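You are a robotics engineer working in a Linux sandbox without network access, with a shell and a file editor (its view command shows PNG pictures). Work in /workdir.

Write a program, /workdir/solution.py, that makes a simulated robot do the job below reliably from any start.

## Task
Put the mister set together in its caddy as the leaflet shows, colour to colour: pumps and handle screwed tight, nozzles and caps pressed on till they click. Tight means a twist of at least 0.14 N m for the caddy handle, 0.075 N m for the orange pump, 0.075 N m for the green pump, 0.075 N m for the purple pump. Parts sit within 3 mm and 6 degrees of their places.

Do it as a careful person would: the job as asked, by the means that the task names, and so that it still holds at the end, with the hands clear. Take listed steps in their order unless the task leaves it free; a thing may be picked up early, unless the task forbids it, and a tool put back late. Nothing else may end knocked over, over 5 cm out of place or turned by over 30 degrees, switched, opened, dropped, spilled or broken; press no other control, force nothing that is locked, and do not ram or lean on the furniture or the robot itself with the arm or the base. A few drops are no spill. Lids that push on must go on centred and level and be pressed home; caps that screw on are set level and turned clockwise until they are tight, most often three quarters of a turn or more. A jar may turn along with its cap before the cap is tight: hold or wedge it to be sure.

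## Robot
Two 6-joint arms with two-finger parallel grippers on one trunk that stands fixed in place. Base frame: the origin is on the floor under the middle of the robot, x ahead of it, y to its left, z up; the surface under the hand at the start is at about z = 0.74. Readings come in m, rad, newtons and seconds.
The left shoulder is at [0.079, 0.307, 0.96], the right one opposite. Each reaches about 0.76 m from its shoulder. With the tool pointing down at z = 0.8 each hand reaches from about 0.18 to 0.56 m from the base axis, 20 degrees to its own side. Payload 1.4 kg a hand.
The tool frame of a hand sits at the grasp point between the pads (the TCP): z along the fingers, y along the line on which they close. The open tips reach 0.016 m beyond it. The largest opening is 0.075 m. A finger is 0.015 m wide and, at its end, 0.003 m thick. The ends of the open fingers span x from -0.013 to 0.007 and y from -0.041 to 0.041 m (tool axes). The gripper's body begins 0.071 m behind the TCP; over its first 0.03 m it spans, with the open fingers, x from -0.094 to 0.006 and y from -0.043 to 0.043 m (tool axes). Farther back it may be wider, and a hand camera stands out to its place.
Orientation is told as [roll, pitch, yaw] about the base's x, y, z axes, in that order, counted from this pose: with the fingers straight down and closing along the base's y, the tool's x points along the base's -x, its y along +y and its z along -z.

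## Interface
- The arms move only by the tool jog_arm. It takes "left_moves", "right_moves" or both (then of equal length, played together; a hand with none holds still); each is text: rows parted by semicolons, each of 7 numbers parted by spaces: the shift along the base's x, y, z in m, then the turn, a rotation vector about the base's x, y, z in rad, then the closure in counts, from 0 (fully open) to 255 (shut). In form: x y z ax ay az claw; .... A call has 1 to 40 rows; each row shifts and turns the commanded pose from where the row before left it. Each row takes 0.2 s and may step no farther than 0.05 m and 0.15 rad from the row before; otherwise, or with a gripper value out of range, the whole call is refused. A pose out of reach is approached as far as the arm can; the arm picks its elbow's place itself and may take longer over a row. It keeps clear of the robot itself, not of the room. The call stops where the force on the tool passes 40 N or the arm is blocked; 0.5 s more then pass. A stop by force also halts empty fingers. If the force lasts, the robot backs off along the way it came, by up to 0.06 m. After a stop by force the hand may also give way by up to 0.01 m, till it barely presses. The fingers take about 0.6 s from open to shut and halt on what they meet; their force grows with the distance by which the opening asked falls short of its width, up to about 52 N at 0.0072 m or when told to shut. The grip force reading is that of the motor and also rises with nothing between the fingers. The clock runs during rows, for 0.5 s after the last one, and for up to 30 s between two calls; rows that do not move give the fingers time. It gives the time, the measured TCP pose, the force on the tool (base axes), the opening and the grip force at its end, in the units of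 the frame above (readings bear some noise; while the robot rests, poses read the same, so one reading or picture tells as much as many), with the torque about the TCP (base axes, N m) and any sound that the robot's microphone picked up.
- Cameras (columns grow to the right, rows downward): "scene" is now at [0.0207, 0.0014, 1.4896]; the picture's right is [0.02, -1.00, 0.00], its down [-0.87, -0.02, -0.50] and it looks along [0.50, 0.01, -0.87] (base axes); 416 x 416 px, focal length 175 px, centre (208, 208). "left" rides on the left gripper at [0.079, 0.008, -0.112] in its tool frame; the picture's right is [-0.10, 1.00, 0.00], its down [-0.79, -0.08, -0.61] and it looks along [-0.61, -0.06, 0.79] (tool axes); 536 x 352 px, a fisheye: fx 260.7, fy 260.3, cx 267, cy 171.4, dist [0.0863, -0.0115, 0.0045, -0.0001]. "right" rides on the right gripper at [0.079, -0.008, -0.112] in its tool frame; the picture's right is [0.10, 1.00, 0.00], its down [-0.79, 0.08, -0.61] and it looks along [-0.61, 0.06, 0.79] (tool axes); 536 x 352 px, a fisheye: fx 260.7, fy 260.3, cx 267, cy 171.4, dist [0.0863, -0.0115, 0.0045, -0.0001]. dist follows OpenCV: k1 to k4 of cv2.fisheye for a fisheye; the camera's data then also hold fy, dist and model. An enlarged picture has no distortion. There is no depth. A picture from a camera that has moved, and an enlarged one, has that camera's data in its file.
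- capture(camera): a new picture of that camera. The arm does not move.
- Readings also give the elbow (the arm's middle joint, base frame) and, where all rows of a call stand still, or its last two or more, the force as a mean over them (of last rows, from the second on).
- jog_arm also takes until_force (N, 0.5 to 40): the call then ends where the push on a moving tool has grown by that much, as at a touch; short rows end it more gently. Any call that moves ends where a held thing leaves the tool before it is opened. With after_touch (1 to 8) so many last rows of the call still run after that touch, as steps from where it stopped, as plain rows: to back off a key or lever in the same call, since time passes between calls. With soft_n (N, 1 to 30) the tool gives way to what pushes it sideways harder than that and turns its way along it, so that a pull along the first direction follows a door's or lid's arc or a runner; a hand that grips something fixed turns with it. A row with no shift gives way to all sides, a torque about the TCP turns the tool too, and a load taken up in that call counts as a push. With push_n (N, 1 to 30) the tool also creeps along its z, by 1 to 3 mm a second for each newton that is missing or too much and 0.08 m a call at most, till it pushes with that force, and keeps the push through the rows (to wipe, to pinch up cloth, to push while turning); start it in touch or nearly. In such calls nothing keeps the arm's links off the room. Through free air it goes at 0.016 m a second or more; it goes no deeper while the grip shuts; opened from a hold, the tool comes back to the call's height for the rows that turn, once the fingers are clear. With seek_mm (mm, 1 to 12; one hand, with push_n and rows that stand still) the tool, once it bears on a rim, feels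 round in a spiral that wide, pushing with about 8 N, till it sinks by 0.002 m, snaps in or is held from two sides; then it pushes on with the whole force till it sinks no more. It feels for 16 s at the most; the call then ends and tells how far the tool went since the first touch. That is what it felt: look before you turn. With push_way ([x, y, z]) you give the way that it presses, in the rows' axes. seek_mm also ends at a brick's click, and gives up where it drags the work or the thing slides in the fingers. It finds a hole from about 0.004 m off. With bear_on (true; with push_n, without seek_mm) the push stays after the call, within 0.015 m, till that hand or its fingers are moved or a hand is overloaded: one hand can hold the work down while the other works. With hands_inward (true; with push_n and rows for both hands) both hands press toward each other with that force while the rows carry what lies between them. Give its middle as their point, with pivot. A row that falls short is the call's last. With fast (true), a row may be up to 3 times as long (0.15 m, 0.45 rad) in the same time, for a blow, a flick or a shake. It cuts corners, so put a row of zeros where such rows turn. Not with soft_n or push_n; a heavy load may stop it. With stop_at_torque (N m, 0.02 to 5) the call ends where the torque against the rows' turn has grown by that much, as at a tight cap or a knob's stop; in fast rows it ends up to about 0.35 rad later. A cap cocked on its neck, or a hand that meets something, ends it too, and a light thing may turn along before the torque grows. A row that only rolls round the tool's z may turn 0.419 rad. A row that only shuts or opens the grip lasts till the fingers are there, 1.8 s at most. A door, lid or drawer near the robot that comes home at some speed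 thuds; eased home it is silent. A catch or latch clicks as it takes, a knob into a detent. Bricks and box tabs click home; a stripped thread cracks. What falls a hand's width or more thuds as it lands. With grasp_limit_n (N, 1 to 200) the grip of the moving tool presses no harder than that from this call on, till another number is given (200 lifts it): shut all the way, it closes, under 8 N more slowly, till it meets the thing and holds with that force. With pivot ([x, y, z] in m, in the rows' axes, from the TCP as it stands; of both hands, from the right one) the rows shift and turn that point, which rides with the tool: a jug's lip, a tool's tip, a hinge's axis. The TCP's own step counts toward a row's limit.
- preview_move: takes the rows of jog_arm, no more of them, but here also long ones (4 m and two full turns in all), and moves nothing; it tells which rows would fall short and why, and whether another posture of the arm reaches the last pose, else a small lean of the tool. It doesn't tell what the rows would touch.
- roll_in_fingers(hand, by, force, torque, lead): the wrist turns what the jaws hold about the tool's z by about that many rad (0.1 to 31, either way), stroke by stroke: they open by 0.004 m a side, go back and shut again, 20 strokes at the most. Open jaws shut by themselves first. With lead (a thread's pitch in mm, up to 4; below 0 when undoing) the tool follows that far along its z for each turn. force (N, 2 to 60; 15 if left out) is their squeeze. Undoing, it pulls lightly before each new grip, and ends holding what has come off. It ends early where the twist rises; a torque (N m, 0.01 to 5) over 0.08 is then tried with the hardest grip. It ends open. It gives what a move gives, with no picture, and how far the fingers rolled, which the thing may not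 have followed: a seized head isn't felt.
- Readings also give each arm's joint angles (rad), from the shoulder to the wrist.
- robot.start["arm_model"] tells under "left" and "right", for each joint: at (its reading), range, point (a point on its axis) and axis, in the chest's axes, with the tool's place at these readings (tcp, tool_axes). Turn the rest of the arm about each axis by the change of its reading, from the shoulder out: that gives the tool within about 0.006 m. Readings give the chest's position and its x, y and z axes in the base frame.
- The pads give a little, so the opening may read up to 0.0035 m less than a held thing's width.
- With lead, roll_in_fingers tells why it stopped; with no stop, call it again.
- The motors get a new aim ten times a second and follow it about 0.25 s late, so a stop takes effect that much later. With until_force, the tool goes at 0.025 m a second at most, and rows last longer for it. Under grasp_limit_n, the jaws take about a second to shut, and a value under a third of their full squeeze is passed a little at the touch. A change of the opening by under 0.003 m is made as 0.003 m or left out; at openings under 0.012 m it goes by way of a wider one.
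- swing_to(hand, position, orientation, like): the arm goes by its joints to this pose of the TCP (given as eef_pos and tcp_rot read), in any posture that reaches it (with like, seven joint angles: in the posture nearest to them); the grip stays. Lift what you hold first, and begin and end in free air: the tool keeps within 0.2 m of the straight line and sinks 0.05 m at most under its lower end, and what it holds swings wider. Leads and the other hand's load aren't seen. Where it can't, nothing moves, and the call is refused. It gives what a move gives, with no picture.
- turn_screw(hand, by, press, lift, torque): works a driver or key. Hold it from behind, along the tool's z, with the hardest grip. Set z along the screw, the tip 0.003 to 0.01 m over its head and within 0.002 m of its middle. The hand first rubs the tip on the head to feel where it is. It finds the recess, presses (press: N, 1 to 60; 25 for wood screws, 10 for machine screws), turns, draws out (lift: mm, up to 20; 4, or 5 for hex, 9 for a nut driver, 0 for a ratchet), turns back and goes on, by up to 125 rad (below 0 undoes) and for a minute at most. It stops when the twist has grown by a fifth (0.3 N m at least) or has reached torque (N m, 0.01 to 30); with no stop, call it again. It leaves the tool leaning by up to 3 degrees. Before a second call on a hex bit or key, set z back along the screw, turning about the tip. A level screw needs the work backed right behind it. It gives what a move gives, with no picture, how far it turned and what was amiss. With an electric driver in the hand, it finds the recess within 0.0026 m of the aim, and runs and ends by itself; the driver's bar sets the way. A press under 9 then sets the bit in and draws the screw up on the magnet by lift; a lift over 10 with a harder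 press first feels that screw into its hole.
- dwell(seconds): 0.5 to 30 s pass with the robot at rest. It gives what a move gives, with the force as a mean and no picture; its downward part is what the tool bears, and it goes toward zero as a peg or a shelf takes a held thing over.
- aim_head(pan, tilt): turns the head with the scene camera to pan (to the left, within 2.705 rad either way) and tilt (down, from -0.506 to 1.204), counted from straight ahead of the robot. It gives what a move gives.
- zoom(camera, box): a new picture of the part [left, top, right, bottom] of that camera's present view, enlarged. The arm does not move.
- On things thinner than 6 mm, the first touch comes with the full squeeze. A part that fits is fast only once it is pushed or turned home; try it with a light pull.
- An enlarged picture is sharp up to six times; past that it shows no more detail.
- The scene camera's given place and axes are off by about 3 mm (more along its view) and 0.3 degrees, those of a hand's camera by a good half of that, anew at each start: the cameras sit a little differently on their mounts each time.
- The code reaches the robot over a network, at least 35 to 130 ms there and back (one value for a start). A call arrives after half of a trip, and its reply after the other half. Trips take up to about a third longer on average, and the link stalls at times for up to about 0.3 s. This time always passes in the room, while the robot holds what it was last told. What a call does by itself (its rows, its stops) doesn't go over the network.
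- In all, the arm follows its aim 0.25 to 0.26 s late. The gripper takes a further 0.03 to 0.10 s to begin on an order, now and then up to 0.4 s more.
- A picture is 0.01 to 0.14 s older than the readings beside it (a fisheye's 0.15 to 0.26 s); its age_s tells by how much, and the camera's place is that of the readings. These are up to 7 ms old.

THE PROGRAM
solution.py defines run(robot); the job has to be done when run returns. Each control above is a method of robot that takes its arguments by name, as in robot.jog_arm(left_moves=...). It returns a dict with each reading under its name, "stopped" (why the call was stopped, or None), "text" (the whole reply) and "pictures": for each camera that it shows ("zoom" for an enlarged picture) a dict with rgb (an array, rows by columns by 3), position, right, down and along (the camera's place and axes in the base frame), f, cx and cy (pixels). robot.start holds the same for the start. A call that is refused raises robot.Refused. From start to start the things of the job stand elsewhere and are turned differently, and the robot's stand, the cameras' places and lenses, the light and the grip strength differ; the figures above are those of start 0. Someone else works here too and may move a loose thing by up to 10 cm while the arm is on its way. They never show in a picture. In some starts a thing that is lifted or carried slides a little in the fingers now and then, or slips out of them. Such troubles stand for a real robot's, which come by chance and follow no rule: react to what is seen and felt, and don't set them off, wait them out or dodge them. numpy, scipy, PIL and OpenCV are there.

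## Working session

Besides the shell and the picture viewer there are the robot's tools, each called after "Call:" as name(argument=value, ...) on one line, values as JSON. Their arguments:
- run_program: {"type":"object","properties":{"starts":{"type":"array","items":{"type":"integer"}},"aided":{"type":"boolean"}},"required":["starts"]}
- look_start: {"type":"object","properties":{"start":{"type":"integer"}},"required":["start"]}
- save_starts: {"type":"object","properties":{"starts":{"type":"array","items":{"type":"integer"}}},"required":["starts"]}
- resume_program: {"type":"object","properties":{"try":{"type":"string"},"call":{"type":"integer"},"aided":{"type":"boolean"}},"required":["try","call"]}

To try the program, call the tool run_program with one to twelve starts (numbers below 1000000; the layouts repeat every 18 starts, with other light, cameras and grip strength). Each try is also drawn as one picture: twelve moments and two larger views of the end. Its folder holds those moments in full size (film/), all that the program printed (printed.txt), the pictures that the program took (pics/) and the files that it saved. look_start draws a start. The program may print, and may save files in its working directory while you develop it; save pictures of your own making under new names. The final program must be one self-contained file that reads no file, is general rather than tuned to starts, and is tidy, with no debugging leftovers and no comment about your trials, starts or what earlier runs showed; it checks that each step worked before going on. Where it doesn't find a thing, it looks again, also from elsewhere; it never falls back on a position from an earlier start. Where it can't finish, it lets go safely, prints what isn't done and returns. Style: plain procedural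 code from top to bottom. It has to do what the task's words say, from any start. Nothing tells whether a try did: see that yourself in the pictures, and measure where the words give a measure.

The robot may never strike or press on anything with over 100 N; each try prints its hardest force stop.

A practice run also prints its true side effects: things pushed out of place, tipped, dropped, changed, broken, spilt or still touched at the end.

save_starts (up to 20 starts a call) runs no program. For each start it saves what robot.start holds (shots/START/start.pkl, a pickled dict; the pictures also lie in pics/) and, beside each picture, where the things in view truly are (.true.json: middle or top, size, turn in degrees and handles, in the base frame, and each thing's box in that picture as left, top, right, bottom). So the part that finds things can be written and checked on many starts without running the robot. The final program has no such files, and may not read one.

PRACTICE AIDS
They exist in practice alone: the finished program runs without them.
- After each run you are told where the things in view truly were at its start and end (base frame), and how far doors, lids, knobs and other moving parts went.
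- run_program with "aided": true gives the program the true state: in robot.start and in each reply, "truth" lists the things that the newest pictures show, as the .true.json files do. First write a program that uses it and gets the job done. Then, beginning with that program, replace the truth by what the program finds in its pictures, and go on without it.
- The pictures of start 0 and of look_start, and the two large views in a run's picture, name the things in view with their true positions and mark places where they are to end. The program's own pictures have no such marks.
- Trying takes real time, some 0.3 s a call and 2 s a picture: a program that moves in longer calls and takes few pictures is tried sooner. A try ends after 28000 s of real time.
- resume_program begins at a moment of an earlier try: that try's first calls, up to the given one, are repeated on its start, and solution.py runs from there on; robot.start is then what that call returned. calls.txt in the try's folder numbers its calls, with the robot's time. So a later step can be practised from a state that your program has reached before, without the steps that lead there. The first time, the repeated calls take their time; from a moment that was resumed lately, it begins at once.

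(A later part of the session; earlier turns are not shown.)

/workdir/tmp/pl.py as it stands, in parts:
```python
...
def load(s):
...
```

Call:
run_program(starts=[190,191,192,193,194,195,196,197,198,199,200,201], aided=true)

```text
start 190: the program ran to its end; ended at 1918 s after 1110 calls; force stops 0; side effects: none; picture: runs/057_start190/film.png
truly, at the start (base frame, m): bamboo caddy middle [0.365, 0.088, 0.76], turned -10.0 degrees; orange bottle middle [0.363, 0.342, 0.782], turned 91.0 degrees; green bottle middle [0.617, 0.442, 0.782], turned 103.0 degrees; purple bottle middle [0.471, 0.243, 0.782], turned 89.0 degrees; refill funnel middle [0.54, -0.201, 0.813], turned -164.0 degrees; caddy handle middle [0.445, 0.435, 0.812], turned -143.0 degrees; orange pump middle [0.585, 0.154, 0.753], turned -46.0 degrees; orange nozzle middle [0.366, -0.101, 0.747], turned 45.0 degrees; orange cap middle [0.375, 0.229, 0.754], turned -110.0 degrees; green pump middle [0.609, -0.166, 0.753], turned -94.0 degrees; green nozzle middle [0.417, -0.212, 0.747], turned -128.0 degrees; green cap middle [0.584, 0.079, 0.754], turned 42.0 degrees; purple pump middle [0.576, -0.084, 0.752], turned 38.0 degrees; purple nozzle middle [0.289, -0.281, 0.747], turned 38.0 degrees; purple cap middle [0.57, 0.287, 0.754], turned 40.0 degrees; soap box middle [0.415, 0.585, 0.748], turned -84.0 degrees
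truly, at the end (base frame, m): bamboo caddy middle [0.365, 0.088, 0.76], turned -10.0 degrees; orange bottle middle [0.319, 0.056, 0.791], turned -164.0 degrees; green bottle middle [0.333, 0.134, 0.791], turned 61.0 degrees; purple bottle middle [0.41, 0.119, 0.791], turned 77.0 degrees; refill funnel middle [0.396, 0.043, 0.77], turned -136.0 degrees; caddy handle middle [0.365, 0.088, 0.841], turned 159.0 degrees; orange pump middle [0.319, 0.056, 0.81], turned 48.0 degrees; orange nozzle middle [0.319, 0.056, 0.852], turned 65.0 degrees; orange cap middle [0.319, 0.056, 0.852], turned -144.0 degrees; green pump middle [0.333, 0.134, 0.81], turned -147.0 degrees; green nozzle middle [0.333, 0.134, 0.852], turned -79.0 degrees; green cap middle [0.333, 0.134, 0.852], turned 57.0 degrees; purple pump middle [0.41, 0.119, 0.81], turned -107.0 degrees; purple nozzle middle [0.41, 0.119, 0.852], turned 27.0 degrees; purple cap middle [0.41, 0.119, 0.852], turned 19.0 degrees; soap box middle [0.415, 0.585, 0.748], turned -84.0 degrees
truly, parts that move: pink mailer right front ear turns from 90 (shut) to 0 (open) degrees: -0 at the start, -0 to -0 on the way, -0 at the end
The mister set is together.

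start 191: the program ran to its end; ended at 1793 s after 1049 calls; force stops 0; side effects: none; picture: runs/057_start191/film.png
truly, at the start (base frame, m): bamboo caddy middle [0.463, 0.229, 0.76], turned 88.0 degrees; orange bottle middle [0.339, 0.263, 0.782], turned -127.0 degrees; green bottle middle [0.39, 0.458, 0.782], turned 126.0 degrees; purple bottle middle [0.364, 0.359, 0.782], turned 6.0 degrees; refill funnel middle [0.555, -0.146, 0.813], turned 180.0 degrees; caddy handle middle [0.536, 0.481, 0.812], turned -143.0 degrees; orange pump middle [0.496, -0.247, 0.753], turned 147.0 degrees; orange nozzle middle [0.365, 0.006, 0.747], turned -144.0 degrees; orange cap middle [0.641, 0.3, 0.754], turned -46.0 degrees; green pump middle [0.464, -0.038, 0.753], turned -69.0 degrees; green nozzle middle [0.49, 0.059, 0.747], turned 58.0 degrees; green cap middle [0.624, 0.128, 0.754], turned 58.0 degrees; purple pump middle [0.622, -0.005, 0.753], turned 82.0 degrees; purple nozzle middle [0.373, 0.122, 0.747], turned 118.0 degrees; purple cap middle [0.491, 0.354, 0.754], turned -109.0 degrees; soap box middle [0.465, 0.635, 0.748], turned -84.0 degrees
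truly, at the end (base frame, m): bamboo caddy middle [0.463, 0.229, 0.76], turned 88.0 degrees; orange bottle middle [0.499, 0.189, 0.791], turned -121.0 degrees; green bottle middle [0.421, 0.192, 0.791], turned 100.0 degrees; purple bottle middle [0.425, 0.27, 0.791], turned 1.0 degrees; refill funnel middle [0.504, 0.266, 0.77], turned -105.0 degrees; caddy handle middle [0.463, 0.229, 0.841], turned -175.0 degrees; orange pump middle [0.499, 0.189, 0.81], turned -141.0 degrees; orange nozzle middle [0.499, 0.189, 0.852], turned -117.0 degrees; orange cap middle [0.499, 0.189, 0.852], turned -60.0 degrees; green pump middle [0.421, 0.192, 0.81], turned -100.0 degrees; green nozzle middle [0.421, 0.192, 0.852], turned 46.0 degrees; green cap middle [0.421, 0.192, 0.852], turned 45.0 degrees; purple pump middle [0.425, 0.27, 0.81], turned 177.0 degrees; purple nozzle middle [0.425, 0.27, 0.852], turned 123.0 degrees; purple cap middle [0.425, 0.27, 0.852], turned -129.0 degrees
The mister set is together.

start 192: the program ran to its end; ended at 1962 s after 1115 calls; force stops 0; side effects: none; picture: runs/057_start192/film.png
truly, at the start (base frame, m): bamboo caddy middle [0.465, 0.11, 0.76], turned -88.0 degrees; orange bottle middle [0.406, 0.298, 0.782], turned 81.0 degrees; green bottle middle [0.473, 0.259, 0.782], turned 139.0 degrees; purple bottle middle [0.508, 0.351, 0.782], turned -157.0 degrees; refill funnel middle [0.563, -0.258, 0.813], turned -177.0 degrees; caddy handle middle [0.575, 0.304, 0.812], turned -144.0 degrees; orange pump middle [0.447, -0.166, 0.755], turned 12.0 degrees; orange nozzle middle [0.391, -0.112, 0.747], turned -34.0 degrees; orange cap middle [0.342, 0.267, 0.754], turned 69.0 degrees; green pump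 middle [0.448, -0.343, 0.753], turned -1.0 degrees; green nozzle middle [0.439, -0.144, 0.747], turned -125.0 degrees; green cap middle [0.494, -0.037, 0.754], turned -56.0 degrees; purple pump middle [0.603, -0.182, 0.761], turned -109.0 degrees; purple nozzle middle [0.658, -0.039, 0.747], turned -18.0 degrees; purple cap middle [0.624, 0.126, 0.754], turned 110.0 degrees; pump holder middle [0.562, -0.232, 0.775], turned -87.0 degrees
truly, at the end (base frame, m): bamboo caddy middle [0.465, 0.11, 0.76], turned -88.0 degrees; orange bottle middle [0.424, 0.147, 0.791], turned -141.0 degrees; green bottle middle [0.502, 0.151, 0.791], turned 145.0 degrees; purple bottle middle [0.505, 0.073, 0.791], turned 133.0 degrees; refill funnel middle [0.428, 0.069, 0.77], turned -138.0 degrees; caddy handle middle [0.465, 0.11, 0.841], turned -166.0 degrees; orange pump middle [0.424, 0.147, 0.81], turned 21.0 degrees; orange nozzle middle [0.424, 0.147, 0.852], turned 12.0 degrees; orange cap middle [0.424, 0.147, 0.852], turned 47.0 degrees; green pump middle [0.502, 0.151, 0.81], turned -111.0 degrees; green nozzle middle [0.502, 0.151, 0.852], turned -92.0 degrees; green cap middle [0.502, 0.151, 0.852], turned -38.0 degrees; purple pump middle [0.505, 0.073, 0.81], turned -148.0 degrees; purple cap middle [0.505, 0.073, 0.852], turned 122.0 degrees; pink mailer right front ear middle [0.369, 0.735, 0.741], turned to -0.0 degrees (shut 90.0, open 0.0)
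truly, parts that move: pink mailer right front ear turns from 90 (shut) to 0 (open) degrees: -0 at the start, -0 to -0 on the way, -0 at the end
Trouble: the fingers have missed the orange nozzle
The mister set is together.

start 193: the program ran to its end; ended at 1871 s after 1068 calls; force stops 0; side effects: none; picture: runs/057_start193/film.png
truly, at the start (base frame, m): bamboo caddy middle [0.421, 0.117, 0.76], turned -164.0 degrees; orange bottle middle [0.454, 0.347, 0.782], turned -114.0 degrees; green bottle middle [0.531, 0.493, 0.782], turned -153.0 degrees; purple bottle middle [0.433, 0.456, 0.782], turned 15.0 degrees; refill funnel middle [0.543, -0.146, 0.813], turned 166.0 degrees; caddy handle middle [0.354, 0.487, 0.812], turned 162.0 degrees; orange pump middle [0.603, -0.214, 0.753], turned 173.0 degrees; orange nozzle middle [0.414, -0.232, 0.747], turned 110.0 degrees; orange cap middle [0.357, 0.248, 0.754], turned 165.0 degrees; green pump middle [0.383, -0.205, 0.753], turned 143.0 degrees; green cap middle [0.376, 0.337, 0.754], turned 10.0 degrees; purple pump middle [0.441, -0.157, 0.752], turned -154.0 degrees; purple nozzle middle [0.448, -0.075, 0.747], turned 82.0 degrees; purple cap middle [0.534, 0.295, 0.754], turned 44.0 degrees; soap box middle [0.415, 0.635, 0.748], turned -84.0 degrees; long blue tile middle [0.471, -0.642, 0.744], turned -94.0 degrees
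truly, at the end (base frame, m): bamboo caddy middle [0.421, 0.117, 0.76], turned -164.0 degrees; orange bottle middle [0.448, 0.166, 0.791], turned -140.0 degrees; green bottle middle [0.47, 0.09, 0.791], turned 164.0 degrees; purple bottle middle [0.394, 0.069, 0.791], turned 114.0 degrees; refill funnel middle [0.373, 0.144, 0.77], turned -165.0 degrees; caddy handle middle [0.421, 0.117, 0.841], turned 101.0 degrees; orange pump middle [0.448, 0.166, 0.81], turned -141.0 degrees; orange nozzle middle [0.448, 0.166, 0.852], turned 162.0 degrees; orange cap middle [0.448, 0.166, 0.852], turned 157.0 degrees; green pump middle [0.47, 0.09, 0.81], turned -67.0 degrees; green cap middle [0.47, 0.09, 0.852], turned -34.0 degrees; purple pump middle [0.394, 0.069, 0.81], turned -145.0 degrees; purple nozzle middle [0.394, 0.069, 0.852], turned 99.0 degrees; purple cap middle [0.394, 0.069, 0.852], turned 6.0 degrees
The mister set is together.

start 194: the program ran to its end; ended at 1772 s after 1022 calls; force stops 0; side effects: none; picture: runs/057_start194/film.png
truly, at the start (base frame, m): bamboo caddy middle [0.47, 0.062, 0.76], turned -8.0 degrees; orange bottle middle [0.507, 0.195, 0.782], turned 8.0 degrees; green bottle middle [0.607, 0.23, 0.782], turned -35.0 degrees; purple bottle middle [0.453, 0.295, 0.782], turned -145.0 degrees; refill funnel middle [0.494, -0.305, 0.813], turned 176.0 degrees; caddy handle middle [0.535, 0.284, 0.812], turned 147.0 degrees; orange pump middle [0.341, -0.349, 0.753], turned 86.0 degrees; orange nozzle middle [0.608, -0.405, 0.747], turned -70.0 degrees; orange cap middle [0.295, 0.184, 0.754], turned -178.0 degrees; green pump middle [0.397, -0.218, 0.753], turned -72.0 degrees; green nozzle middle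 [0.286, -0.04, 0.747], turned 75.0 degrees; green cap middle [0.343, 0.091, 0.754], turned 108.0 degrees; purple pump middle [0.538, -0.173, 0.753], turned -122.0 degrees; purple nozzle middle [0.402, -0.442, 0.747], turned 94.0 degrees; purple cap middle [0.553, 0.342, 0.754], turned -136.0 degrees; soap box middle [0.415, 0.485, 0.748], turned -84.0 degrees
truly, at the end (base frame, m): bamboo caddy middle [0.471, 0.063, 0.76], turned -6.0 degrees; orange bottle middle [0.428, 0.029, 0.791], turned -6.0 degrees; green bottle middle [0.437, 0.107, 0.791], turned -71.0 degrees; purple bottle middle [0.515, 0.097, 0.791], turned -152.0 degrees; refill funnel middle [0.507, 0.02, 0.77], turned -138.0 degrees; caddy handle middle [0.471, 0.063, 0.841], turned 117.0 degrees; orange pump middle [0.428, 0.029, 0.81], turned -127.0 degrees; orange nozzle middle [0.428, 0.029, 0.852], turned -31.0 degrees; orange cap middle [0.428, 0.029, 0.852], turned -167.0 degrees; green pump middle [0.437, 0.107, 0.81], turned -121.0 degrees; green nozzle middle [0.437, 0.107, 0.852], turned 117.0 degrees; green cap middle [0.437, 0.107, 0.852], turned 130.0 degrees; purple pump middle [0.515, 0.097, 0.81], turned -151.0 degrees; purple nozzle middle [0.515, 0.097, 0.852], turned 158.0 degrees; purple cap middle [0.515, 0.097, 0.852], turned -89.0 degrees; pink mailer right front ear middle [0.319, 0.685, 0.741], turned to -0.0 degrees (shut 90.0, open 0.0)
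truly, parts that move: pink mailer right front ear turns from 90 (shut) to 0 (open) degrees: -0 at the start, -0 to -0 on the way, -0 at the end
The mister set is together.

start 195: the program ran to its end; ended at 2000 s after 1112 calls; force stops 0; side effects: none; picture: runs/057_start195/film.png
truly, at the start (base frame, m): bamboo caddy middle [0.543, -0.009, 0.76], turned 15.0 degrees; orange bottle middle [0.341, 0.37, 0.782], turned -180.0 degrees; green bottle middle [0.621, 0.269, 0.782], turned -129.0 degrees; purple bottle middle [0.343, 0.266, 0.782], turned 3.0 degrees; refill funnel middle [0.482, -0.311, 0.813], turned 174.0 degrees; caddy handle middle [0.426, 0.344, 0.812], turned 177.0 degrees; orange nozzle middle [0.638, -0.179, 0.747], turned -40.0 degrees; orange cap middle [0.289, -0.071, 0.754], turned -70.0 degrees; green pump middle [0.333, -0.171, 0.753], turned 27.0 degrees; green nozzle middle [0.312, -0.132, 0.747], turned 4.0 degrees; green cap middle [0.339, -0.051, 0.754], turned -155.0 degrees; purple pump middle [0.562, -0.153, 0.753], turned 30.0 degrees; purple nozzle middle [0.329, -0.364, 0.747], turned -33.0 degrees; purple cap middle [0.415, 0.061, 0.754], turned 56.0 degrees; pump holder middle [0.485, -0.285, 0.775], turned -96.0 degrees
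truly, at the end (base frame, m): bamboo caddy middle [0.541, -0.009, 0.76], turned 17.0 degrees; orange bottle middle [0.516, -0.058, 0.791], turned -116.0 degrees; green bottle middle [0.492, 0.016, 0.791], turned -150.0 degrees; purple bottle middle [0.567, 0.039, 0.791], turned 147.0 degrees; refill funnel middle [0.591, -0.033, 0.77], turned -151.0 degrees; caddy handle middle [0.541, -0.009, 0.841], turned 124.0 degrees; orange cap middle [0.516, -0.058, 0.852], turned -95.0 degrees; green pump middle [0.492, 0.016, 0.81], turned 124.0 degrees; green nozzle middle [0.492, 0.016, 0.853], turned 36.0 degrees; green cap middle [0.492, 0.016, 0.852], turned -165.0 degrees; purple pump middle [0.567, 0.039, 0.81], turned -174.0 degrees; purple nozzle middle [0.567, 0.039, 0.853], turned 70.0 degrees; purple cap middle [0.567, 0.039, 0.852], turned 68.0 degrees; pink mailer right front ear middle [0.319, 0.685, 0.741], turned to -0.0 degrees (shut 90.0, open 0.0); pink mailer right inner wall middle [0.405, 0.606, 0.741], turned to 0.0 degrees (shut 90.0, open 0.0); pink mailer right wall top middle [0.405, 0.64, 0.741], turned to 0.0 degrees (shut 90.0, open 0.0)
truly, parts that move: pink mailer right front ear turns from 90 (shut) to 0 (open) degrees: -0 at the start, -0 to -0 on the way, -0 at the end; pink mailer right inner wall turns from 90 (shut) to 0 (open) degrees: 0 at the start, 0 to 0 on the way, 0 at the end; pink mailer right wall top turns from 90 (shut) to 0 (open) degrees: 0 at the start, 0 to 0 on the way, 0 at the end
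The mister set is together.

start 196: the program ran to its end; ended at 1893 s after 1073 calls; force stops 0; side effects: none; picture: runs/057_start196/film.png
truly, at the start (base frame, m): bamboo caddy middle [0.532, 0.126, 0.76], turned -94.0 degrees; orange bottle middle [0.54, -0.051, 0.782], turned 113.0 degrees; green bottle middle [0.669, 0.017, 0.782], turned 75.0 degrees; purple bottle middle [0.439, 0.409, 0.782], turned -44.0 degrees; refill funnel middle [0.62, -0.305, 0.813], turned -176.0 degrees; caddy handle middle [0.656, 0.382, 0.812], turned 143.0 degrees; orange pump middle [0.499, -0.386, 0.753], turned 116.0 degrees; orange nozzle middle [0.504, -0.137, 0.747], turned 66.0 degrees; orange cap middle [0.651, 0.076, 0.754], turned -56.0 degrees; green pump middle [0.435, -0.249, 0.753], turned 176.0 degrees; green nozzle middle [0.413, -0.162, 0.747], turned -172.0 degrees; green cap middle [0.402, 0.091, 0.754], turned -144.0 degrees; purple pump middle [0.507, -0.226, 0.753], turned -19.0 degrees; purple nozzle middle [0.454, -0.128, 0.747], turned 50.0 degrees; purple cap middle [0.451, -0.074, 0.754], turned -169.0 degrees; soap box middle [0.515, 0.485, 0.748], turned -84.0 degrees
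truly, at the end (base frame, m): bamboo caddy middle [0.534, 0.127, 0.76], turned -93.0 degrees; orange bottle middle [0.496, 0.168, 0.791], turned 132.0 degrees; green bottle middle [0.574, 0.165, 0.791], turned 56.0 degrees; purple bottle middle [0.57, 0.087, 0.791], turned -71.0 degrees; refill funnel middle [0.493, 0.091, 0.77], turned -129.0 degrees; caddy handle middle [0.534, 0.127, 0.841], turned 113.0 degrees; orange pump middle [0.496, 0.168, 0.81], turned -136.0 degrees; orange nozzle middle [0.496, 0.168, 0.852], turned 92.0 degrees; orange cap middle [0.496, 0.168, 0.852], turned -60.0 degrees; green pump middle [0.574, 0.165, 0.81], turned -138.0 degrees; green nozzle middle [0.574, 0.165, 0.852], turned -138.0 degrees; green cap middle [0.574, 0.165, 0.852], turned -123.0 degrees; purple pump middle [0.57, 0.087, 0.81], turned 139.0 degrees; purple nozzle middle [0.57, 0.087, 0.852], turned 36.0 degrees; purple cap middle [0.57, 0.087, 0.852], turned -145.0 degrees
The mister set is together.

start 197: the program ran to its end; ended at 1953 s after 1045 calls; force stops 0; side effects: none; picture: runs/057_start197/film.png
truly, at the start (base frame, m): bamboo caddy middle [0.34, 0.116, 0.76], turned -165.0 degrees; orange bottle middle [0.679, 0.47, 0.782], turned 142.0 degrees; green bottle middle [0.328, 0.515, 0.782], turned 76.0 degrees; purple bottle middle [0.51, 0.39, 0.782], turned 3.0 degrees; refill funnel middle [0.522, -0.079, 0.813], turned 172.0 degrees; caddy handle middle [0.388, 0.422, 0.812], turned 168.0 degrees; orange pump middle [0.436, 0.035, 0.753], turned 153.0 degrees; orange nozzle middle [0.379, -0.017, 0.747], turned 43.0 degrees; orange cap middle [0.542, 0.152, 0.754], turned -152.0 degrees; green pump middle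 [0.612, -0.068, 0.753], turned 40.0 degrees; green cap middle [0.471, 0.248, 0.754], turned -45.0 degrees; purple pump middle [0.444, -0.167, 0.753], turned -123.0 degrees; purple nozzle middle [0.486, 0.186, 0.747], turned 1.0 degrees; purple cap middle [0.518, 0.528, 0.754], turned 62.0 degrees; long blue tile middle [0.471, -0.592, 0.744], turned -94.0 degrees; pump holder middle [0.525, -0.053, 0.775], turned -98.0 degrees
truly, at the end (base frame, m): bamboo caddy middle [0.34, 0.116, 0.76], turned -165.0 degrees; orange bottle middle [0.366, 0.164, 0.791], turned 133.0 degrees; green bottle middle [0.387, 0.089, 0.791], turned 10.0 degrees; purple bottle middle [0.312, 0.068, 0.791], turned -38.0 degrees; refill funnel middle [0.292, 0.142, 0.77], turned -153.0 degrees; caddy handle middle [0.34, 0.116, 0.841], turned 112.0 degrees; orange pump middle [0.366, 0.164, 0.81], turned 26.0 degrees; orange nozzle middle [0.366, 0.164, 0.852], turned 53.0 degrees; orange cap middle [0.366, 0.164, 0.852], turned -159.0 degrees; green pump middle [0.387, 0.089, 0.81], turned -65.0 degrees; green cap middle [0.387, 0.089, 0.852], turned -77.0 degrees; purple pump middle [0.312, 0.068, 0.81], turned -47.0 degrees; purple nozzle middle [0.312, 0.068, 0.852], turned -26.0 degrees; purple cap middle [0.312, 0.068, 0.852], turned 8.0 degrees
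The mister set is together.

start 198: the program ran to its end; ended at 1859 s after 1047 calls; force stops 0; side effects: none; picture: runs/057_start198/film.png
truly, at the start (base frame, m): bamboo caddy middle [0.485, -0.008, 0.76], turned -175.0 degrees; orange bottle middle [0.542, 0.135, 0.782], turned 167.0 degrees; green bottle middle [0.446, 0.251, 0.782], turned 158.0 degrees; purple bottle middle [0.431, 0.403, 0.782], turned -9.0 degrees; refill funnel middle [0.461, -0.332, 0.813], turned -158.0 degrees; caddy handle middle [0.313, 0.251, 0.812], turned -164.0 degrees; orange pump middle [0.52, -0.453, 0.753], turned -14.0 degrees; orange nozzle middle [0.391, -0.151, 0.747], turned -151.0 degrees; orange cap middle [0.365, 0.131, 0.754], turned -11.0 degrees; green pump middle [0.373, -0.296, 0.752], turned -130.0 degrees; green nozzle middle [0.346, 0.044, 0.747], turned 33.0 degrees; green cap middle [0.353, 0.189, 0.754], turned -174.0 degrees; purple pump middle [0.563, -0.38, 0.753], turned -179.0 degrees; purple nozzle middle [0.534, -0.159, 0.747], turned 21.0 degrees; purple cap middle [0.288, 0.333, 0.754], turned 92.0 degrees; pump holder middle [0.451, -0.307, 0.775], turned -68.0 degrees
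truly, at the end (base frame, m): bamboo caddy middle [0.485, -0.007, 0.76], turned -174.0 degrees; orange bottle middle [0.52, 0.036, 0.791], turned 162.0 degrees; green bottle middle [0.528, -0.042, 0.791], turned 153.0 degrees; purple bottle middle [0.451, -0.05, 0.791], turned -62.0 degrees; refill funnel middle [0.442, 0.027, 0.77], turned -114.0 degrees; caddy handle middle [0.485, -0.007, 0.841], turned 161.0 degrees; orange pump middle [0.52, 0.036, 0.81], turned -145.0 degrees; orange nozzle middle [0.52, 0.036, 0.852], turned -133.0 degrees; orange cap middle [0.52, 0.036, 0.852], turned -17.0 degrees; green pump middle [0.528, -0.042, 0.81], turned 168.0 degrees; green nozzle middle [0.528, -0.042, 0.852], turned 15.0 degrees; green cap middle [0.528, -0.042, 0.852], turned -179.0 degrees; purple pump middle [0.451, -0.05, 0.81], turned -122.0 degrees; purple nozzle middle [0.451, -0.05, 0.852], turned 44.0 degrees; purple cap middle [0.451, -0.05, 0.852], turned 111.0 degrees; pink mailer right front ear middle [0.319, 0.685, 0.741], turned to -0.0 degrees (shut 90.0, open 0.0)
truly, parts that move: pink mailer right front ear turns from 90 (shut) to 0 (open) degrees: -0 at the start, -0 to -0 on the way, -0 at the end
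The mister set is together.

start 199: the program ran to its end; ended at 1855 s after 1011 calls; force stops 0; side effects: none; picture: runs/057_start199/film.png
truly, at the start (base frame, m): bamboo caddy middle [0.504, -0.034, 0.76], turned 28.0 degrees; orange bottle middle [0.417, 0.13, 0.782], turned -135.0 degrees; green bottle middle [0.659, 0.29, 0.782], turned -103.0 degrees; purple bottle middle [0.528, 0.127, 0.782], turned 159.0 degrees; refill funnel middle [0.605, -0.296, 0.813], turned 180.0 degrees; caddy handle middle [0.543, 0.338, 0.812], turned 155.0 degrees; orange pump middle [0.383, -0.207, 0.753], turned -95.0 degrees; orange cap middle [0.537, 0.282, 0.754], turned -68.0 degrees; green pump middle [0.725, -0.35, 0.752], turned 128.0 degrees; green nozzle middle [0.433, -0.201, 0.747], turned -93.0 degrees; green cap middle [0.437, 0.307, 0.754], turned -2.0 degrees; purple pump middle [0.388, -0.365, 0.755], turned 81.0 degrees; purple nozzle middle [0.389, -0.391, 0.747], turned 147.0 degrees; purple cap middle [0.416, 0.239, 0.754], turned 2.0 degrees; soap box middle [0.515, 0.485, 0.748], turned -84.0 degrees; pump holder middle [0.605, -0.27, 0.775], turned -90.0 degrees
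truly, at the end (base frame, m): bamboo caddy middle [0.505, -0.034, 0.76], turned 29.0 degrees; orange bottle middle [0.488, -0.087, 0.791], turned -147.0 degrees; green bottle middle [0.451, -0.018, 0.791], turned -156.0 degrees; purple bottle middle [0.52, 0.02, 0.791], turned 155.0 degrees; refill funnel middle [0.558, -0.049, 0.77], turned -152.0 degrees; caddy handle middle [0.505, -0.034, 0.841], turned 118.0 degrees; orange pump middle [0.488, -0.087, 0.81], turned -144.0 degrees; orange cap middle [0.488, -0.087, 0.852], turned -170.0 degrees; green pump middle [0.451, -0.018, 0.81], turned 172.0 degrees; green nozzle middle [0.451, -0.018, 0.852], turned -66.0 degrees; green cap middle [0.451, -0.018, 0.852], turned -33.0 degrees; purple pump middle [0.52, 0.02, 0.81], turned -142.0 degrees; purple nozzle middle [0.52, 0.02, 0.852], turned -167.0 degrees; purple cap middle [0.52, 0.02, 0.852], turned -17.0 degrees
The mister set is together.

start 200: the program ran to its end; ended at 1837 s after 1049 calls; force stops 0; side effects: none; picture: runs/057_start200/film.png
truly, at the start (base frame, m): bamboo caddy middle [0.412, 0.24, 0.76], turned -41.0 degrees; orange bottle middle [0.327, 0.467, 0.782], turned -143.0 degrees; green bottle middle [0.332, 0.36, 0.782], turned 36.0 degrees; purple bottle middle [0.532, 0.301, 0.782], turned -102.0 degrees; refill funnel middle [0.691, 0.051, 0.813], turned -147.0 degrees; caddy handle middle [0.091, 0.492, 0.812], turned -148.0 degrees; orange pump middle [0.467, 0.093, 0.753], turned -159.0 degrees; orange nozzle middle [0.503, -0.054, 0.747], turned -170.0 degrees; orange cap middle [0.247, 0.357, 0.754], turned -112.0 degrees; green pump middle [0.433, 0.022, 0.753], turned -105.0 degrees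; green nozzle middle [0.302, 0.299, 0.747], turned 65.0 degrees; green cap middle [0.377, 0.44, 0.754], turned -42.0 degrees; purple pump middle [0.627, -0.007, 0.753], turned 34.0 degrees; purple nozzle middle [0.662, 0.251, 0.747], turned -109.0 degrees; purple cap middle [0.43, 0.395, 0.754], turned 92.0 degrees; mister leaflet middle [0.552, 0.515, 0.873], turned -39.0 degrees
truly, at the end (base frame, m): bamboo caddy middle [0.412, 0.24, 0.76], turned -42.0 degrees; orange bottle middle [0.356, 0.237, 0.791], turned 178.0 degrees; green bottle middle [0.408, 0.295, 0.791], turned 30.0 degrees; purple bottle middle [0.466, 0.243, 0.791], turned -106.0 degrees; refill funnel middle [0.414, 0.185, 0.77], turned -138.0 degrees; caddy handle middle [0.412, 0.24, 0.841], turned 153.0 degrees; orange pump middle [0.356, 0.237, 0.81], turned 132.0 degrees; orange nozzle middle [0.356, 0.237, 0.853], turned -151.0 degrees; orange cap middle [0.356, 0.237, 0.852], turned 165.0 degrees; green pump middle [0.408, 0.295, 0.81], turned 137.0 degrees; green nozzle middle [0.408, 0.295, 0.852], turned 54.0 degrees; green cap middle [0.408, 0.295, 0.852], turned -65.0 degrees; purple pump middle [0.466, 0.243, 0.81], turned 136.0 degrees; purple nozzle middle [0.466, 0.243, 0.852], turned -96.0 degrees; purple cap middle [0.466, 0.243, 0.852], turned 69.0 degrees; soap box middle [0.021, 0.566, 0.748], turned -39.0 degrees
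The mister set is together.

start 201: the program ran to its end; ended at 1883 s after 1056 calls; force stops 0; side effects: none; picture: runs/057_start201/film.png
truly, at the start (base frame, m): bamboo caddy middle [0.487, 0.127, 0.76], turned 5.0 degrees; orange bottle middle [0.364, 0.498, 0.782], turned 76.0 degrees; green bottle middle [0.328, 0.414, 0.782], turned -35.0 degrees; purple bottle middle [0.349, 0.238, 0.782], turned -6.0 degrees; refill funnel middle [0.516, -0.18, 0.813], turned -178.0 degrees; caddy handle middle [0.44, 0.383, 0.812], turned -163.0 degrees; orange pump middle [0.395, -0.269, 0.753], turned 145.0 degrees; orange nozzle middle [0.636, -0.159, 0.747], turned 1.0 degrees; orange cap middle [0.386, 0.326, 0.754], turned -66.0 degrees; green pump middle [0.591, -0.096, 0.752], turned -112.0 degrees; green nozzle middle [0.433, -0.026, 0.747], turned -72.0 degrees; green cap middle [0.601, 0.278, 0.754], turned 10.0 degrees; purple pump middle [0.467, -0.205, 0.761], turned 74.0 degrees; purple nozzle middle [0.367, -0.157, 0.747], turned -180.0 degrees; purple cap middle [0.338, 0.1, 0.754], turned 32.0 degrees; pump holder middle [0.515, -0.154, 0.775], turned -88.0 degrees
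truly, at the end (base frame, m): bamboo caddy middle [0.488, 0.127, 0.76], turned 4.0 degrees; orange bottle middle [0.451, 0.085, 0.791], turned 31.0 degrees; green bottle middle [0.445, 0.163, 0.791], turned -71.0 degrees; purple bottle middle [0.524, 0.17, 0.791], turned -6.0 degrees; refill funnel middle [0.53, 0.091, 0.77], turned -152.0 degrees; caddy handle middle [0.488, 0.127, 0.841], turned 166.0 degrees; orange pump middle [0.451, 0.085, 0.81], turned -113.0 degrees; orange nozzle middle [0.451, 0.085, 0.852], turned -19.0 degrees; orange cap middle [0.451, 0.085, 0.852], turned -60.0 degrees; green pump middle [0.445, 0.163, 0.81], turned 179.0 degrees; green nozzle middle [0.445, 0.163, 0.853], turned -66.0 degrees; green cap middle [0.445, 0.163, 0.852], turned -10.0 degrees; purple pump middle [0.524, 0.17, 0.81], turned -153.0 degrees; purple nozzle middle [0.524, 0.17, 0.852], turned -132.0 degrees; purple cap middle [0.524, 0.17, 0.852], turned 56.0 degrees
The mister set is together.
```

```bash
cd /workdir; cat > tools/summary.sh <<'E'
#!/bin/bash
# summary.sh RUNPREFIX
for r in /workdir/runs/$1_*; do
 echo "== $(basename $r) $(grep -o 'END cpu.*' $r/dev.txt) leans: $(grep -o 'lean [a-z]* nozzle [-0-9.]*' $r/dev.txt | awk '{printf "%s ", $4}') tilts>1: $(grep DONE $r/dev.txt | grep -v '\]), [01], ' | grep -o 'DONE [a-z ]*\|\]), [0-9]*' | tr -d '\n')"
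 grep "TROUBLE\|ROBOT" $r/dev.txt | grep -v "heard: snap'\]\|orque" | cut -c1-170
done
E
chmod +x tools/summary.sh; tools/summary.sh 057
```

```text
== 057_start190 END cpu 104 leans: -0.8 0.2 -0.1  tilts>1: 
== 057_start191 END cpu 81 leans: 0.9 1.6 -0.4  tilts>1: 
== 057_start192 END cpu 97 leans: -0.3 -1.2 -0.1  tilts>1: 
[784 1437s] TROUBLE the fingers have missed the orange nozzle ['attempt', 'put_in', 'put_in', 'pick', 'grasp']
== 057_start193 END cpu 79 leans: 0.0 2.9 2.3  tilts>1: 
== 057_start194 END cpu 84 leans: -0.1 -0.2 -0.1  tilts>1: 
== 057_start195 END cpu 112 leans: 0.2 -0.0 -0.2  tilts>1: 
[711 1335s]   ROBOT jog_arm ['heard: snap', 'stopped in row 3 (right hand): the arm was blocked (hand on something outside); the commanded pose is now the measured one']
== 057_start196 END cpu 88 leans: -0.5 0.1 0.3  tilts>1: 
== 057_start197 END cpu 110 leans: 0.3 -1.2 0.0  tilts>1: 
== 057_start198 END cpu 113 leans: 0.1 -0.3 0.0  tilts>1: 
== 057_start199 END cpu 73 leans: 0.7 0.4 1.5  tilts>1: 
== 057_start200 END cpu 82 leans: 0.1 0.8 -1.5  tilts>1: DONE orange nozzle ]), 2
== 057_start201 END cpu 91 leans: 1.0 -0.8 -0.4  tilts>1: 
```

View /workdir/runs/057_start195/film.png

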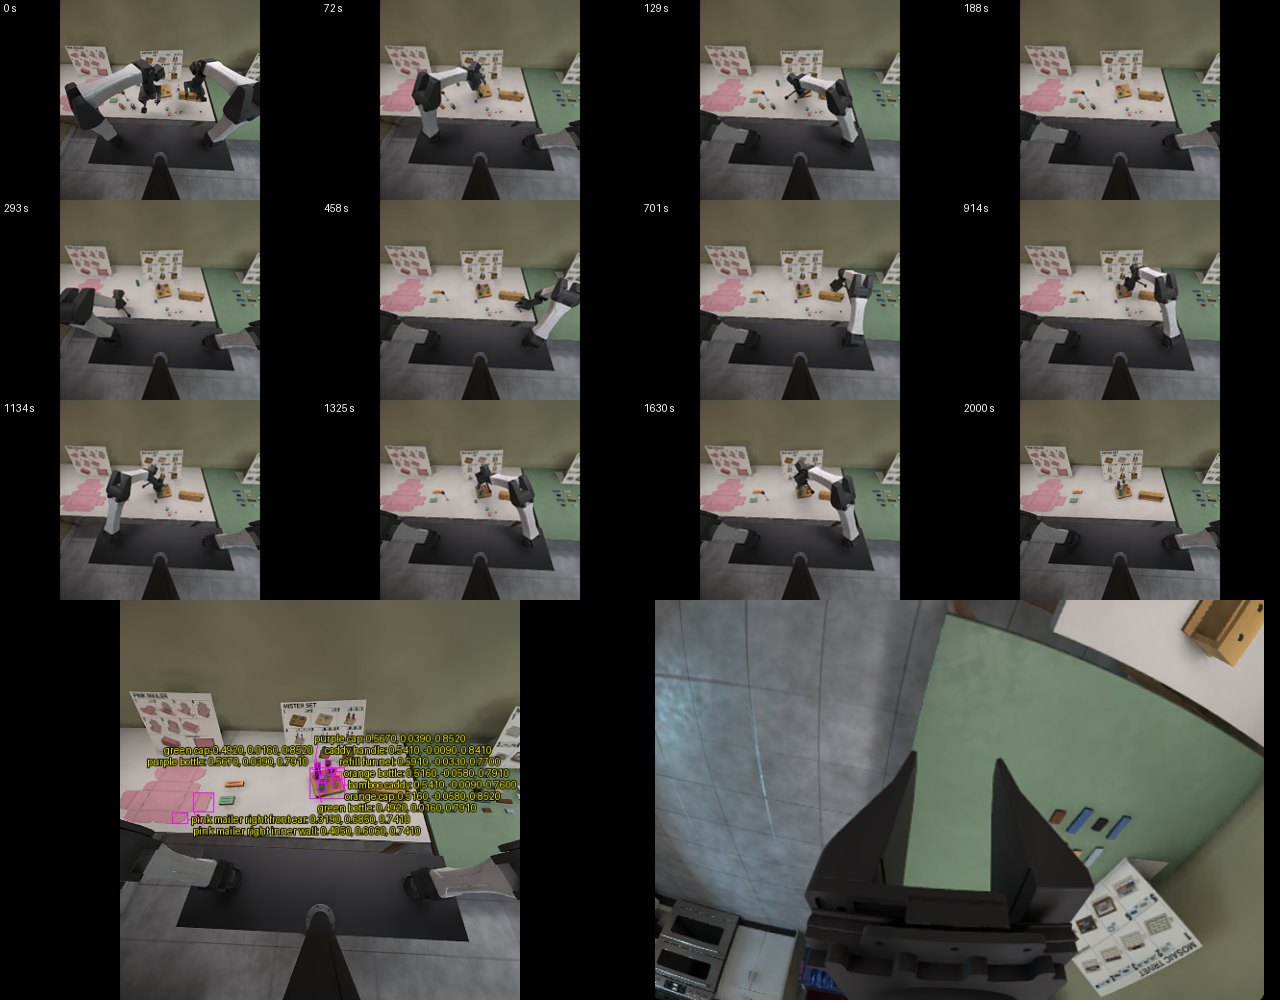

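```bash
cd /workdir && cat > tmp/tw.py <<'E'
import re,glob,numpy as np,sys
for run in sorted(glob.glob('runs/%s_*'%sys.argv[1])):
    cur=[];out=[]
    for l in open(run+'/dev.txt'):
        m=re.search(r'stroke grip (\d+) push (\d+): turned (\S+) twist (\S+)',l)
        if m: cur.append([float(x) for x in m.groups()])
        m=re.search(r'DONE (\w+ pump|handle)',l)
        if m:
            c=np.array(cur); cur=[]
            cum=np.cumsum(c[:,2])
            if 'pump' in m.group(1):
                free=c[cum<560]; out.append('%.2f>%.2f(%d)'%(np.median(free[:,3]),np.median(c[-3:,3]),cum[-1]))
            else: out.append('H %.2f>%s(%d) last turns %s'%(np.median(c[:-3,3]),c[-2:,3].round(2),cum[-1],c[-3:,2]))
    print(run[-3:],' '.join(out))
E
python3 tmp/tw.py 057
```

```text
190 0.07>0.14(1069) 0.06>0.15(1066) 0.07>0.15(1282) H 0.07>[-0.1  -0.06](1541) last turns [107.  45. 105.]
191 0.07>0.17(1068) 0.04>0.13(1069) 0.06>0.11(1067) H 0.08>[-0.18 -0.21](1438) last turns [107.  33.  14.]
192 0.05>0.18(1068) 0.08>0.22(1073) 0.02>0.12(1284) H 0.07>[-0.18 -0.15](1444) last turns [107.  33.  11.]
193 0.06>0.15(1069) 0.03>0.13(1069) 0.04>0.15(1282) H 0.06>[-0.19 -0.23](1442) last turns [107.  32.  14.]
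194 0.09>0.18(1076) 0.05>0.14(1067) 0.07>0.15(1069) H 0.09>[-0.16 -0.13](1467) last turns [108.  31.  33.]
195 0.13>0.29(948) 0.13>0.24(1286) 0.12>0.27(1069) H 0.17>[-0.14 -0.21](1430) last turns [95. 91.  9.]
196 0.13>0.30(1067) 0.15>0.34(1061) 0.10>0.12(1068) H 0.14>[-0.12 -0.11](1437) last turns [107.  27.  12.]
197 0.03>0.09(1069) 0.04>0.13(1069) 0.04>0.16(1067) H 0.06>[-0.14 -0.09](1451) last turns [107.  44.  16.]
198 0.10>0.22(1066) 0.07>0.21(1068) 0.09>0.14(1075) H 0.10>[-0.14 -0.11](1439) last turns [107.  35.  12.]
199 0.06>0.28(1069) 0.04>0.19(1074) 0.08>0.14(1074) H 0.08>[-0.11 -0.17](1441) last turns [108.  30.  16.]
200 0.05>0.17(1068) 0.05>0.14(1066) 0.06>0.14(1067) H 0.07>[-0.14 -0.19](1440) last turns [107.  36.  12.]
201 0.07>0.18(1076) 0.04>0.15(1069) 0.05>0.16(1068) H 0.08>[-0.1 -0.2](1451) last turns [107.  34.  23.]
```

```bash
cd /workdir && cat > tmp/tw2.py <<'E'
import re,glob,numpy as np,sys
allr=[]
for run in sorted(glob.glob('runs/05[0237]_*')):
    cur=[];out=[];per=[]
    for l in open(run+'/dev.txt'):
        m=re.search(r'stroke grip (\d+) push (\d+): turned (\S+) twist (\S+)',l)
        if m: cur.append([float(x) for x in m.groups()])
        m=re.search(r'DONE (\w+ pump|handle)',l)
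        if m:
            c=np.array(cur); cur=[]
            if 'pump' in m.group(1):
                cum=np.cumsum(c[:,2])
                if run[5:8]=='057' and run[-1] in '167': print(run[-3:],' '.join('%d:%.2f'%(p,t) for _,p,_,t in c))
                a=c[(cum<670)&(c[:,1]==24),3]; b=c[(cum>800)&(c[:,1]==24),3]; f=c[(cum<670)&(c[:,1]==6),3]
                if len(a) and len(b): per.append((np.mean(f),np.mean(a),np.mean(b)))
    if per: allr+=per; print(run[-3:],np.round([p[2]-p[1] for p in per],2),end='; ')
allr=np.array(allr); print(); print(len(allr),allr.mean(0),np.diff(allr).mean(0),np.diff(allr).std(0))
E
python3 tmp/tw2.py
```

```text
144 [0.06]; 145 [0.18]; 146 [0.11]; 147 [0.12]; 148 [0.17 0.16]; 150 [0.17]; 151 [0.14]; 168 [0.12 0.12]; 170 [0.13]; 171 [0.12]; 177 [0.15]; 178 [0.16 0.1 ]; 177 [0.12 0.12]; 180 [0.09 0.18]; 181 [0.06]; 182 [0.09]; 183 [0.07]; 184 [0.16 0.07]; 185 [0.13]; 186 [0.21]; 187 [0.1  0.12]; 188 [-0.01  0.15  0.06]; 191 6:0.04 6:0.09 6:0.08 6:0.06 12:0.07 12:0.06 24:0.21 24:0.15 24:0.19 24:0.17
191 6:0.09 6:0.03 6:0.05 6:0.03 12:0.04 12:0.01 24:0.15 24:0.13 24:0.15 24:0.12
191 6:0.07 6:0.04 6:0.07 6:0.04 12:0.06 12:0.03 24:0.13 24:0.18 24:0.11 24:0.08
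192 [0.13]; 193 [0.1]; 195 [0.18 0.13 0.15]; 196 6:0.14 6:0.09 6:0.13 6:0.13 24:0.12 24:0.14 24:0.10 24:0.26 24:0.30 24:0.36
196 6:0.15 6:0.09 6:0.13 6:0.15 24:0.17 24:0.19 24:0.24 24:0.34 24:0.14 24:0.40
196 6:0.13 6:0.08 6:0.06 6:0.10 12:0.13 12:0.11 24:0.18 24:0.12 24:0.20 24:0.12
196 [0.18 0.11]; 197 6:0.03 6:0.03 6:0.06 6:-0.01 24:0.04 24:0.04 24:0.17 24:0.12 24:0.09 24:0.09
197 6:0.09 6:0.03 6:0.04 6:0.04 12:0.02 12:0.04 24:0.13 24:0.11 24:0.16 24:0.13
197 6:0.06 6:0.04 6:0.04 6:0.03 12:0.05 12:0.05 24:0.12 24:0.12 24:0.16 24:0.18
197 [0.06]; 198 [0.15]; 200 [0.08]; 201 6:0.10 6:0.06 6:0.07 6:0.09 24:0.07 24:0.03 24:0.18 24:0.10 24:0.19 24:0.18
201 6:0.05 6:0.04 6:0.04 6:0.04 12:0.08 12:0.06 24:0.14 24:0.08 24:0.15 24:0.20
201 6:0.05 6:0.03 6:0.04 6:0.07 12:0.05 12:0.06 24:0.15 24:0.17 24:0.15 24:0.16
201 [0.11]; 
42 [0.09081746 0.10188095 0.22220317] [0.01106349 0.12032222] [0.04126476 0.04226098]
```

```bash
cd /workdir && cat > tmp/rel.py <<'E'
import pickle,glob,re,numpy as np
for run in sorted(glob.glob('runs/057_*')):
    cps=sorted(glob.glob(run+'/cp_*nozzle*.pkl'),key=lambda s:int(re.findall(r'(\d+)\.pkl',s)[0]))
    a,b=(pickle.load(open(f,'rb'))['truth'] for f in (cps[0],run+'/cp_end.pkl'))
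    print(run[-3:],[((t['%s pump'%c]['yaw']-t['%s bottle'%c]['yaw'])%360) for c in ('orange','green','purple') for t in (a,b)])
print(a['orange pump'])
E
python3 tmp/rel.py
```

```text
190 [212.0, 212.0, 152.0, 152.0, 176.0, 176.0]
191 [340.0, 340.0, 160.0, 160.0, 177.0, 176.0]
192 [163.0, 162.0, 104.0, 104.0, 79.0, 79.0]
193 [359.0, 359.0, 129.0, 129.0, 101.0, 101.0]
194 [239.0, 239.0, 309.0, 310.0, 1.0, 1.0]
195 [65.0, 64.0, 274.0, 274.0, 39.0, 39.0]
196 [93.0, 92.0, 166.0, 166.0, 211.0, 210.0]
197 [253.0, 253.0, 284.0, 285.0, 351.0, 351.0]
198 [53.0, 53.0, 15.0, 15.0, 299.0, 300.0]
199 [3.0, 3.0, 328.0, 328.0, 63.0, 63.0]
200 [313.0, 314.0, 107.0, 107.0, 241.0, 242.0]
201 [217.0, 216.0, 249.0, 250.0, 213.0, 213.0]
{'name': 'orange pump', 'centre': [0.451, 0.086, 0.81], 'size': [0.027, 0.027, 0.087], 'yaw': -113.0, 'tilt': 0, 'foot_top_z': [0.766, 0.853]}
```

```bash
cd /workdir && cat > tmp/sh.py <<'E'
import re,glob,numpy as np,collections
d=collections.defaultdict(list)
for run in sorted(glob.glob('runs/05[0-37]_*')):
    for l in open(run+'/dev.txt'):
        m=re.search(r'inspect (?:\w+ )?(\w+) off .* share (\S+)',l)
        if m: d[m.group(1)].append((float(m.group(2)),run[5:8]+run[-3:]))
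for k,v in d.items():
    v.sort(); print(k,len(v),v[:7])
E
python3 tmp/sh.py; cat runs/05[0237]_*/dev.txt | grep TROUBLE | sed 's/.*TROUBLE //; s/orange\|green\|purple/X/; s/\[.*//' | sort | uniq -c | sort -rn
```

```text
funnel 57 [(0.58, '057190'), (0.61, '053185'), (0.62, '050148'), (0.63, '050149'), (0.63, '052172'), (0.64, '051156'), (0.64, '057198')]
bottle 174 [(0.0, '051164'), (0.45, '051167'), (0.77, '050154'), (0.77, '057197'), (0.77, '057199'), (0.78, '052173'), (0.79, '050154')]
pump 1133 [(0.65, '057200'), (0.7, '050146'), (0.7, '052175'), (0.7, '053182'), (0.71, '050148'), (0.71, '057192'), (0.71, '057197')]
nozzle 132 [(0.58, '052178'), (0.62, '052171'), (0.63, '050146'), (0.65, '057195'), (0.66, '053182'), (0.67, '050153'), (0.67, '052169')]
cap 129 [(0.87, '057194'), (0.88, '053185'), (0.89, '053182'), (0.9, '053176'), (0.9, '057190'), (0.91, '050154'), (0.91, '057200')]
handle 351 [(0.75, '050146'), (0.75, '057200'), (0.76, '050146'), (0.77, '057197'), (0.78, '050146'), (0.78, '057193'), (0.78, '057197')]
     13 neither hand can get the X pump to its place 
      7 the X pump is not where it seemed to be 
      7 the X bottle is not to be seen 
      7 neither hand can get the X nozzle to its place 
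      5 the X pump is not where it was 
      3 the X pump is not in the hand as it should be 
      3 no clear way for the left arm 
      1 the seat of the X nozzle does not show 
      1 the right arm stopped: stopped in row 5 (right hand): the held thing left the tool; the commanded pose is now the measured one 
      1 the left arm stopped: stopped in row 16 (left hand): the held thing left the tool; the commanded pose is now the measured one 
      1 the left arm stopped: stopped in row 15 (left hand): the held thing left the tool; the commanded pose is now the measured one 
      1 the fingers have missed the X pump 
      1 the fingers have missed the X nozzle 
      1 the X nozzle does not go in 
```

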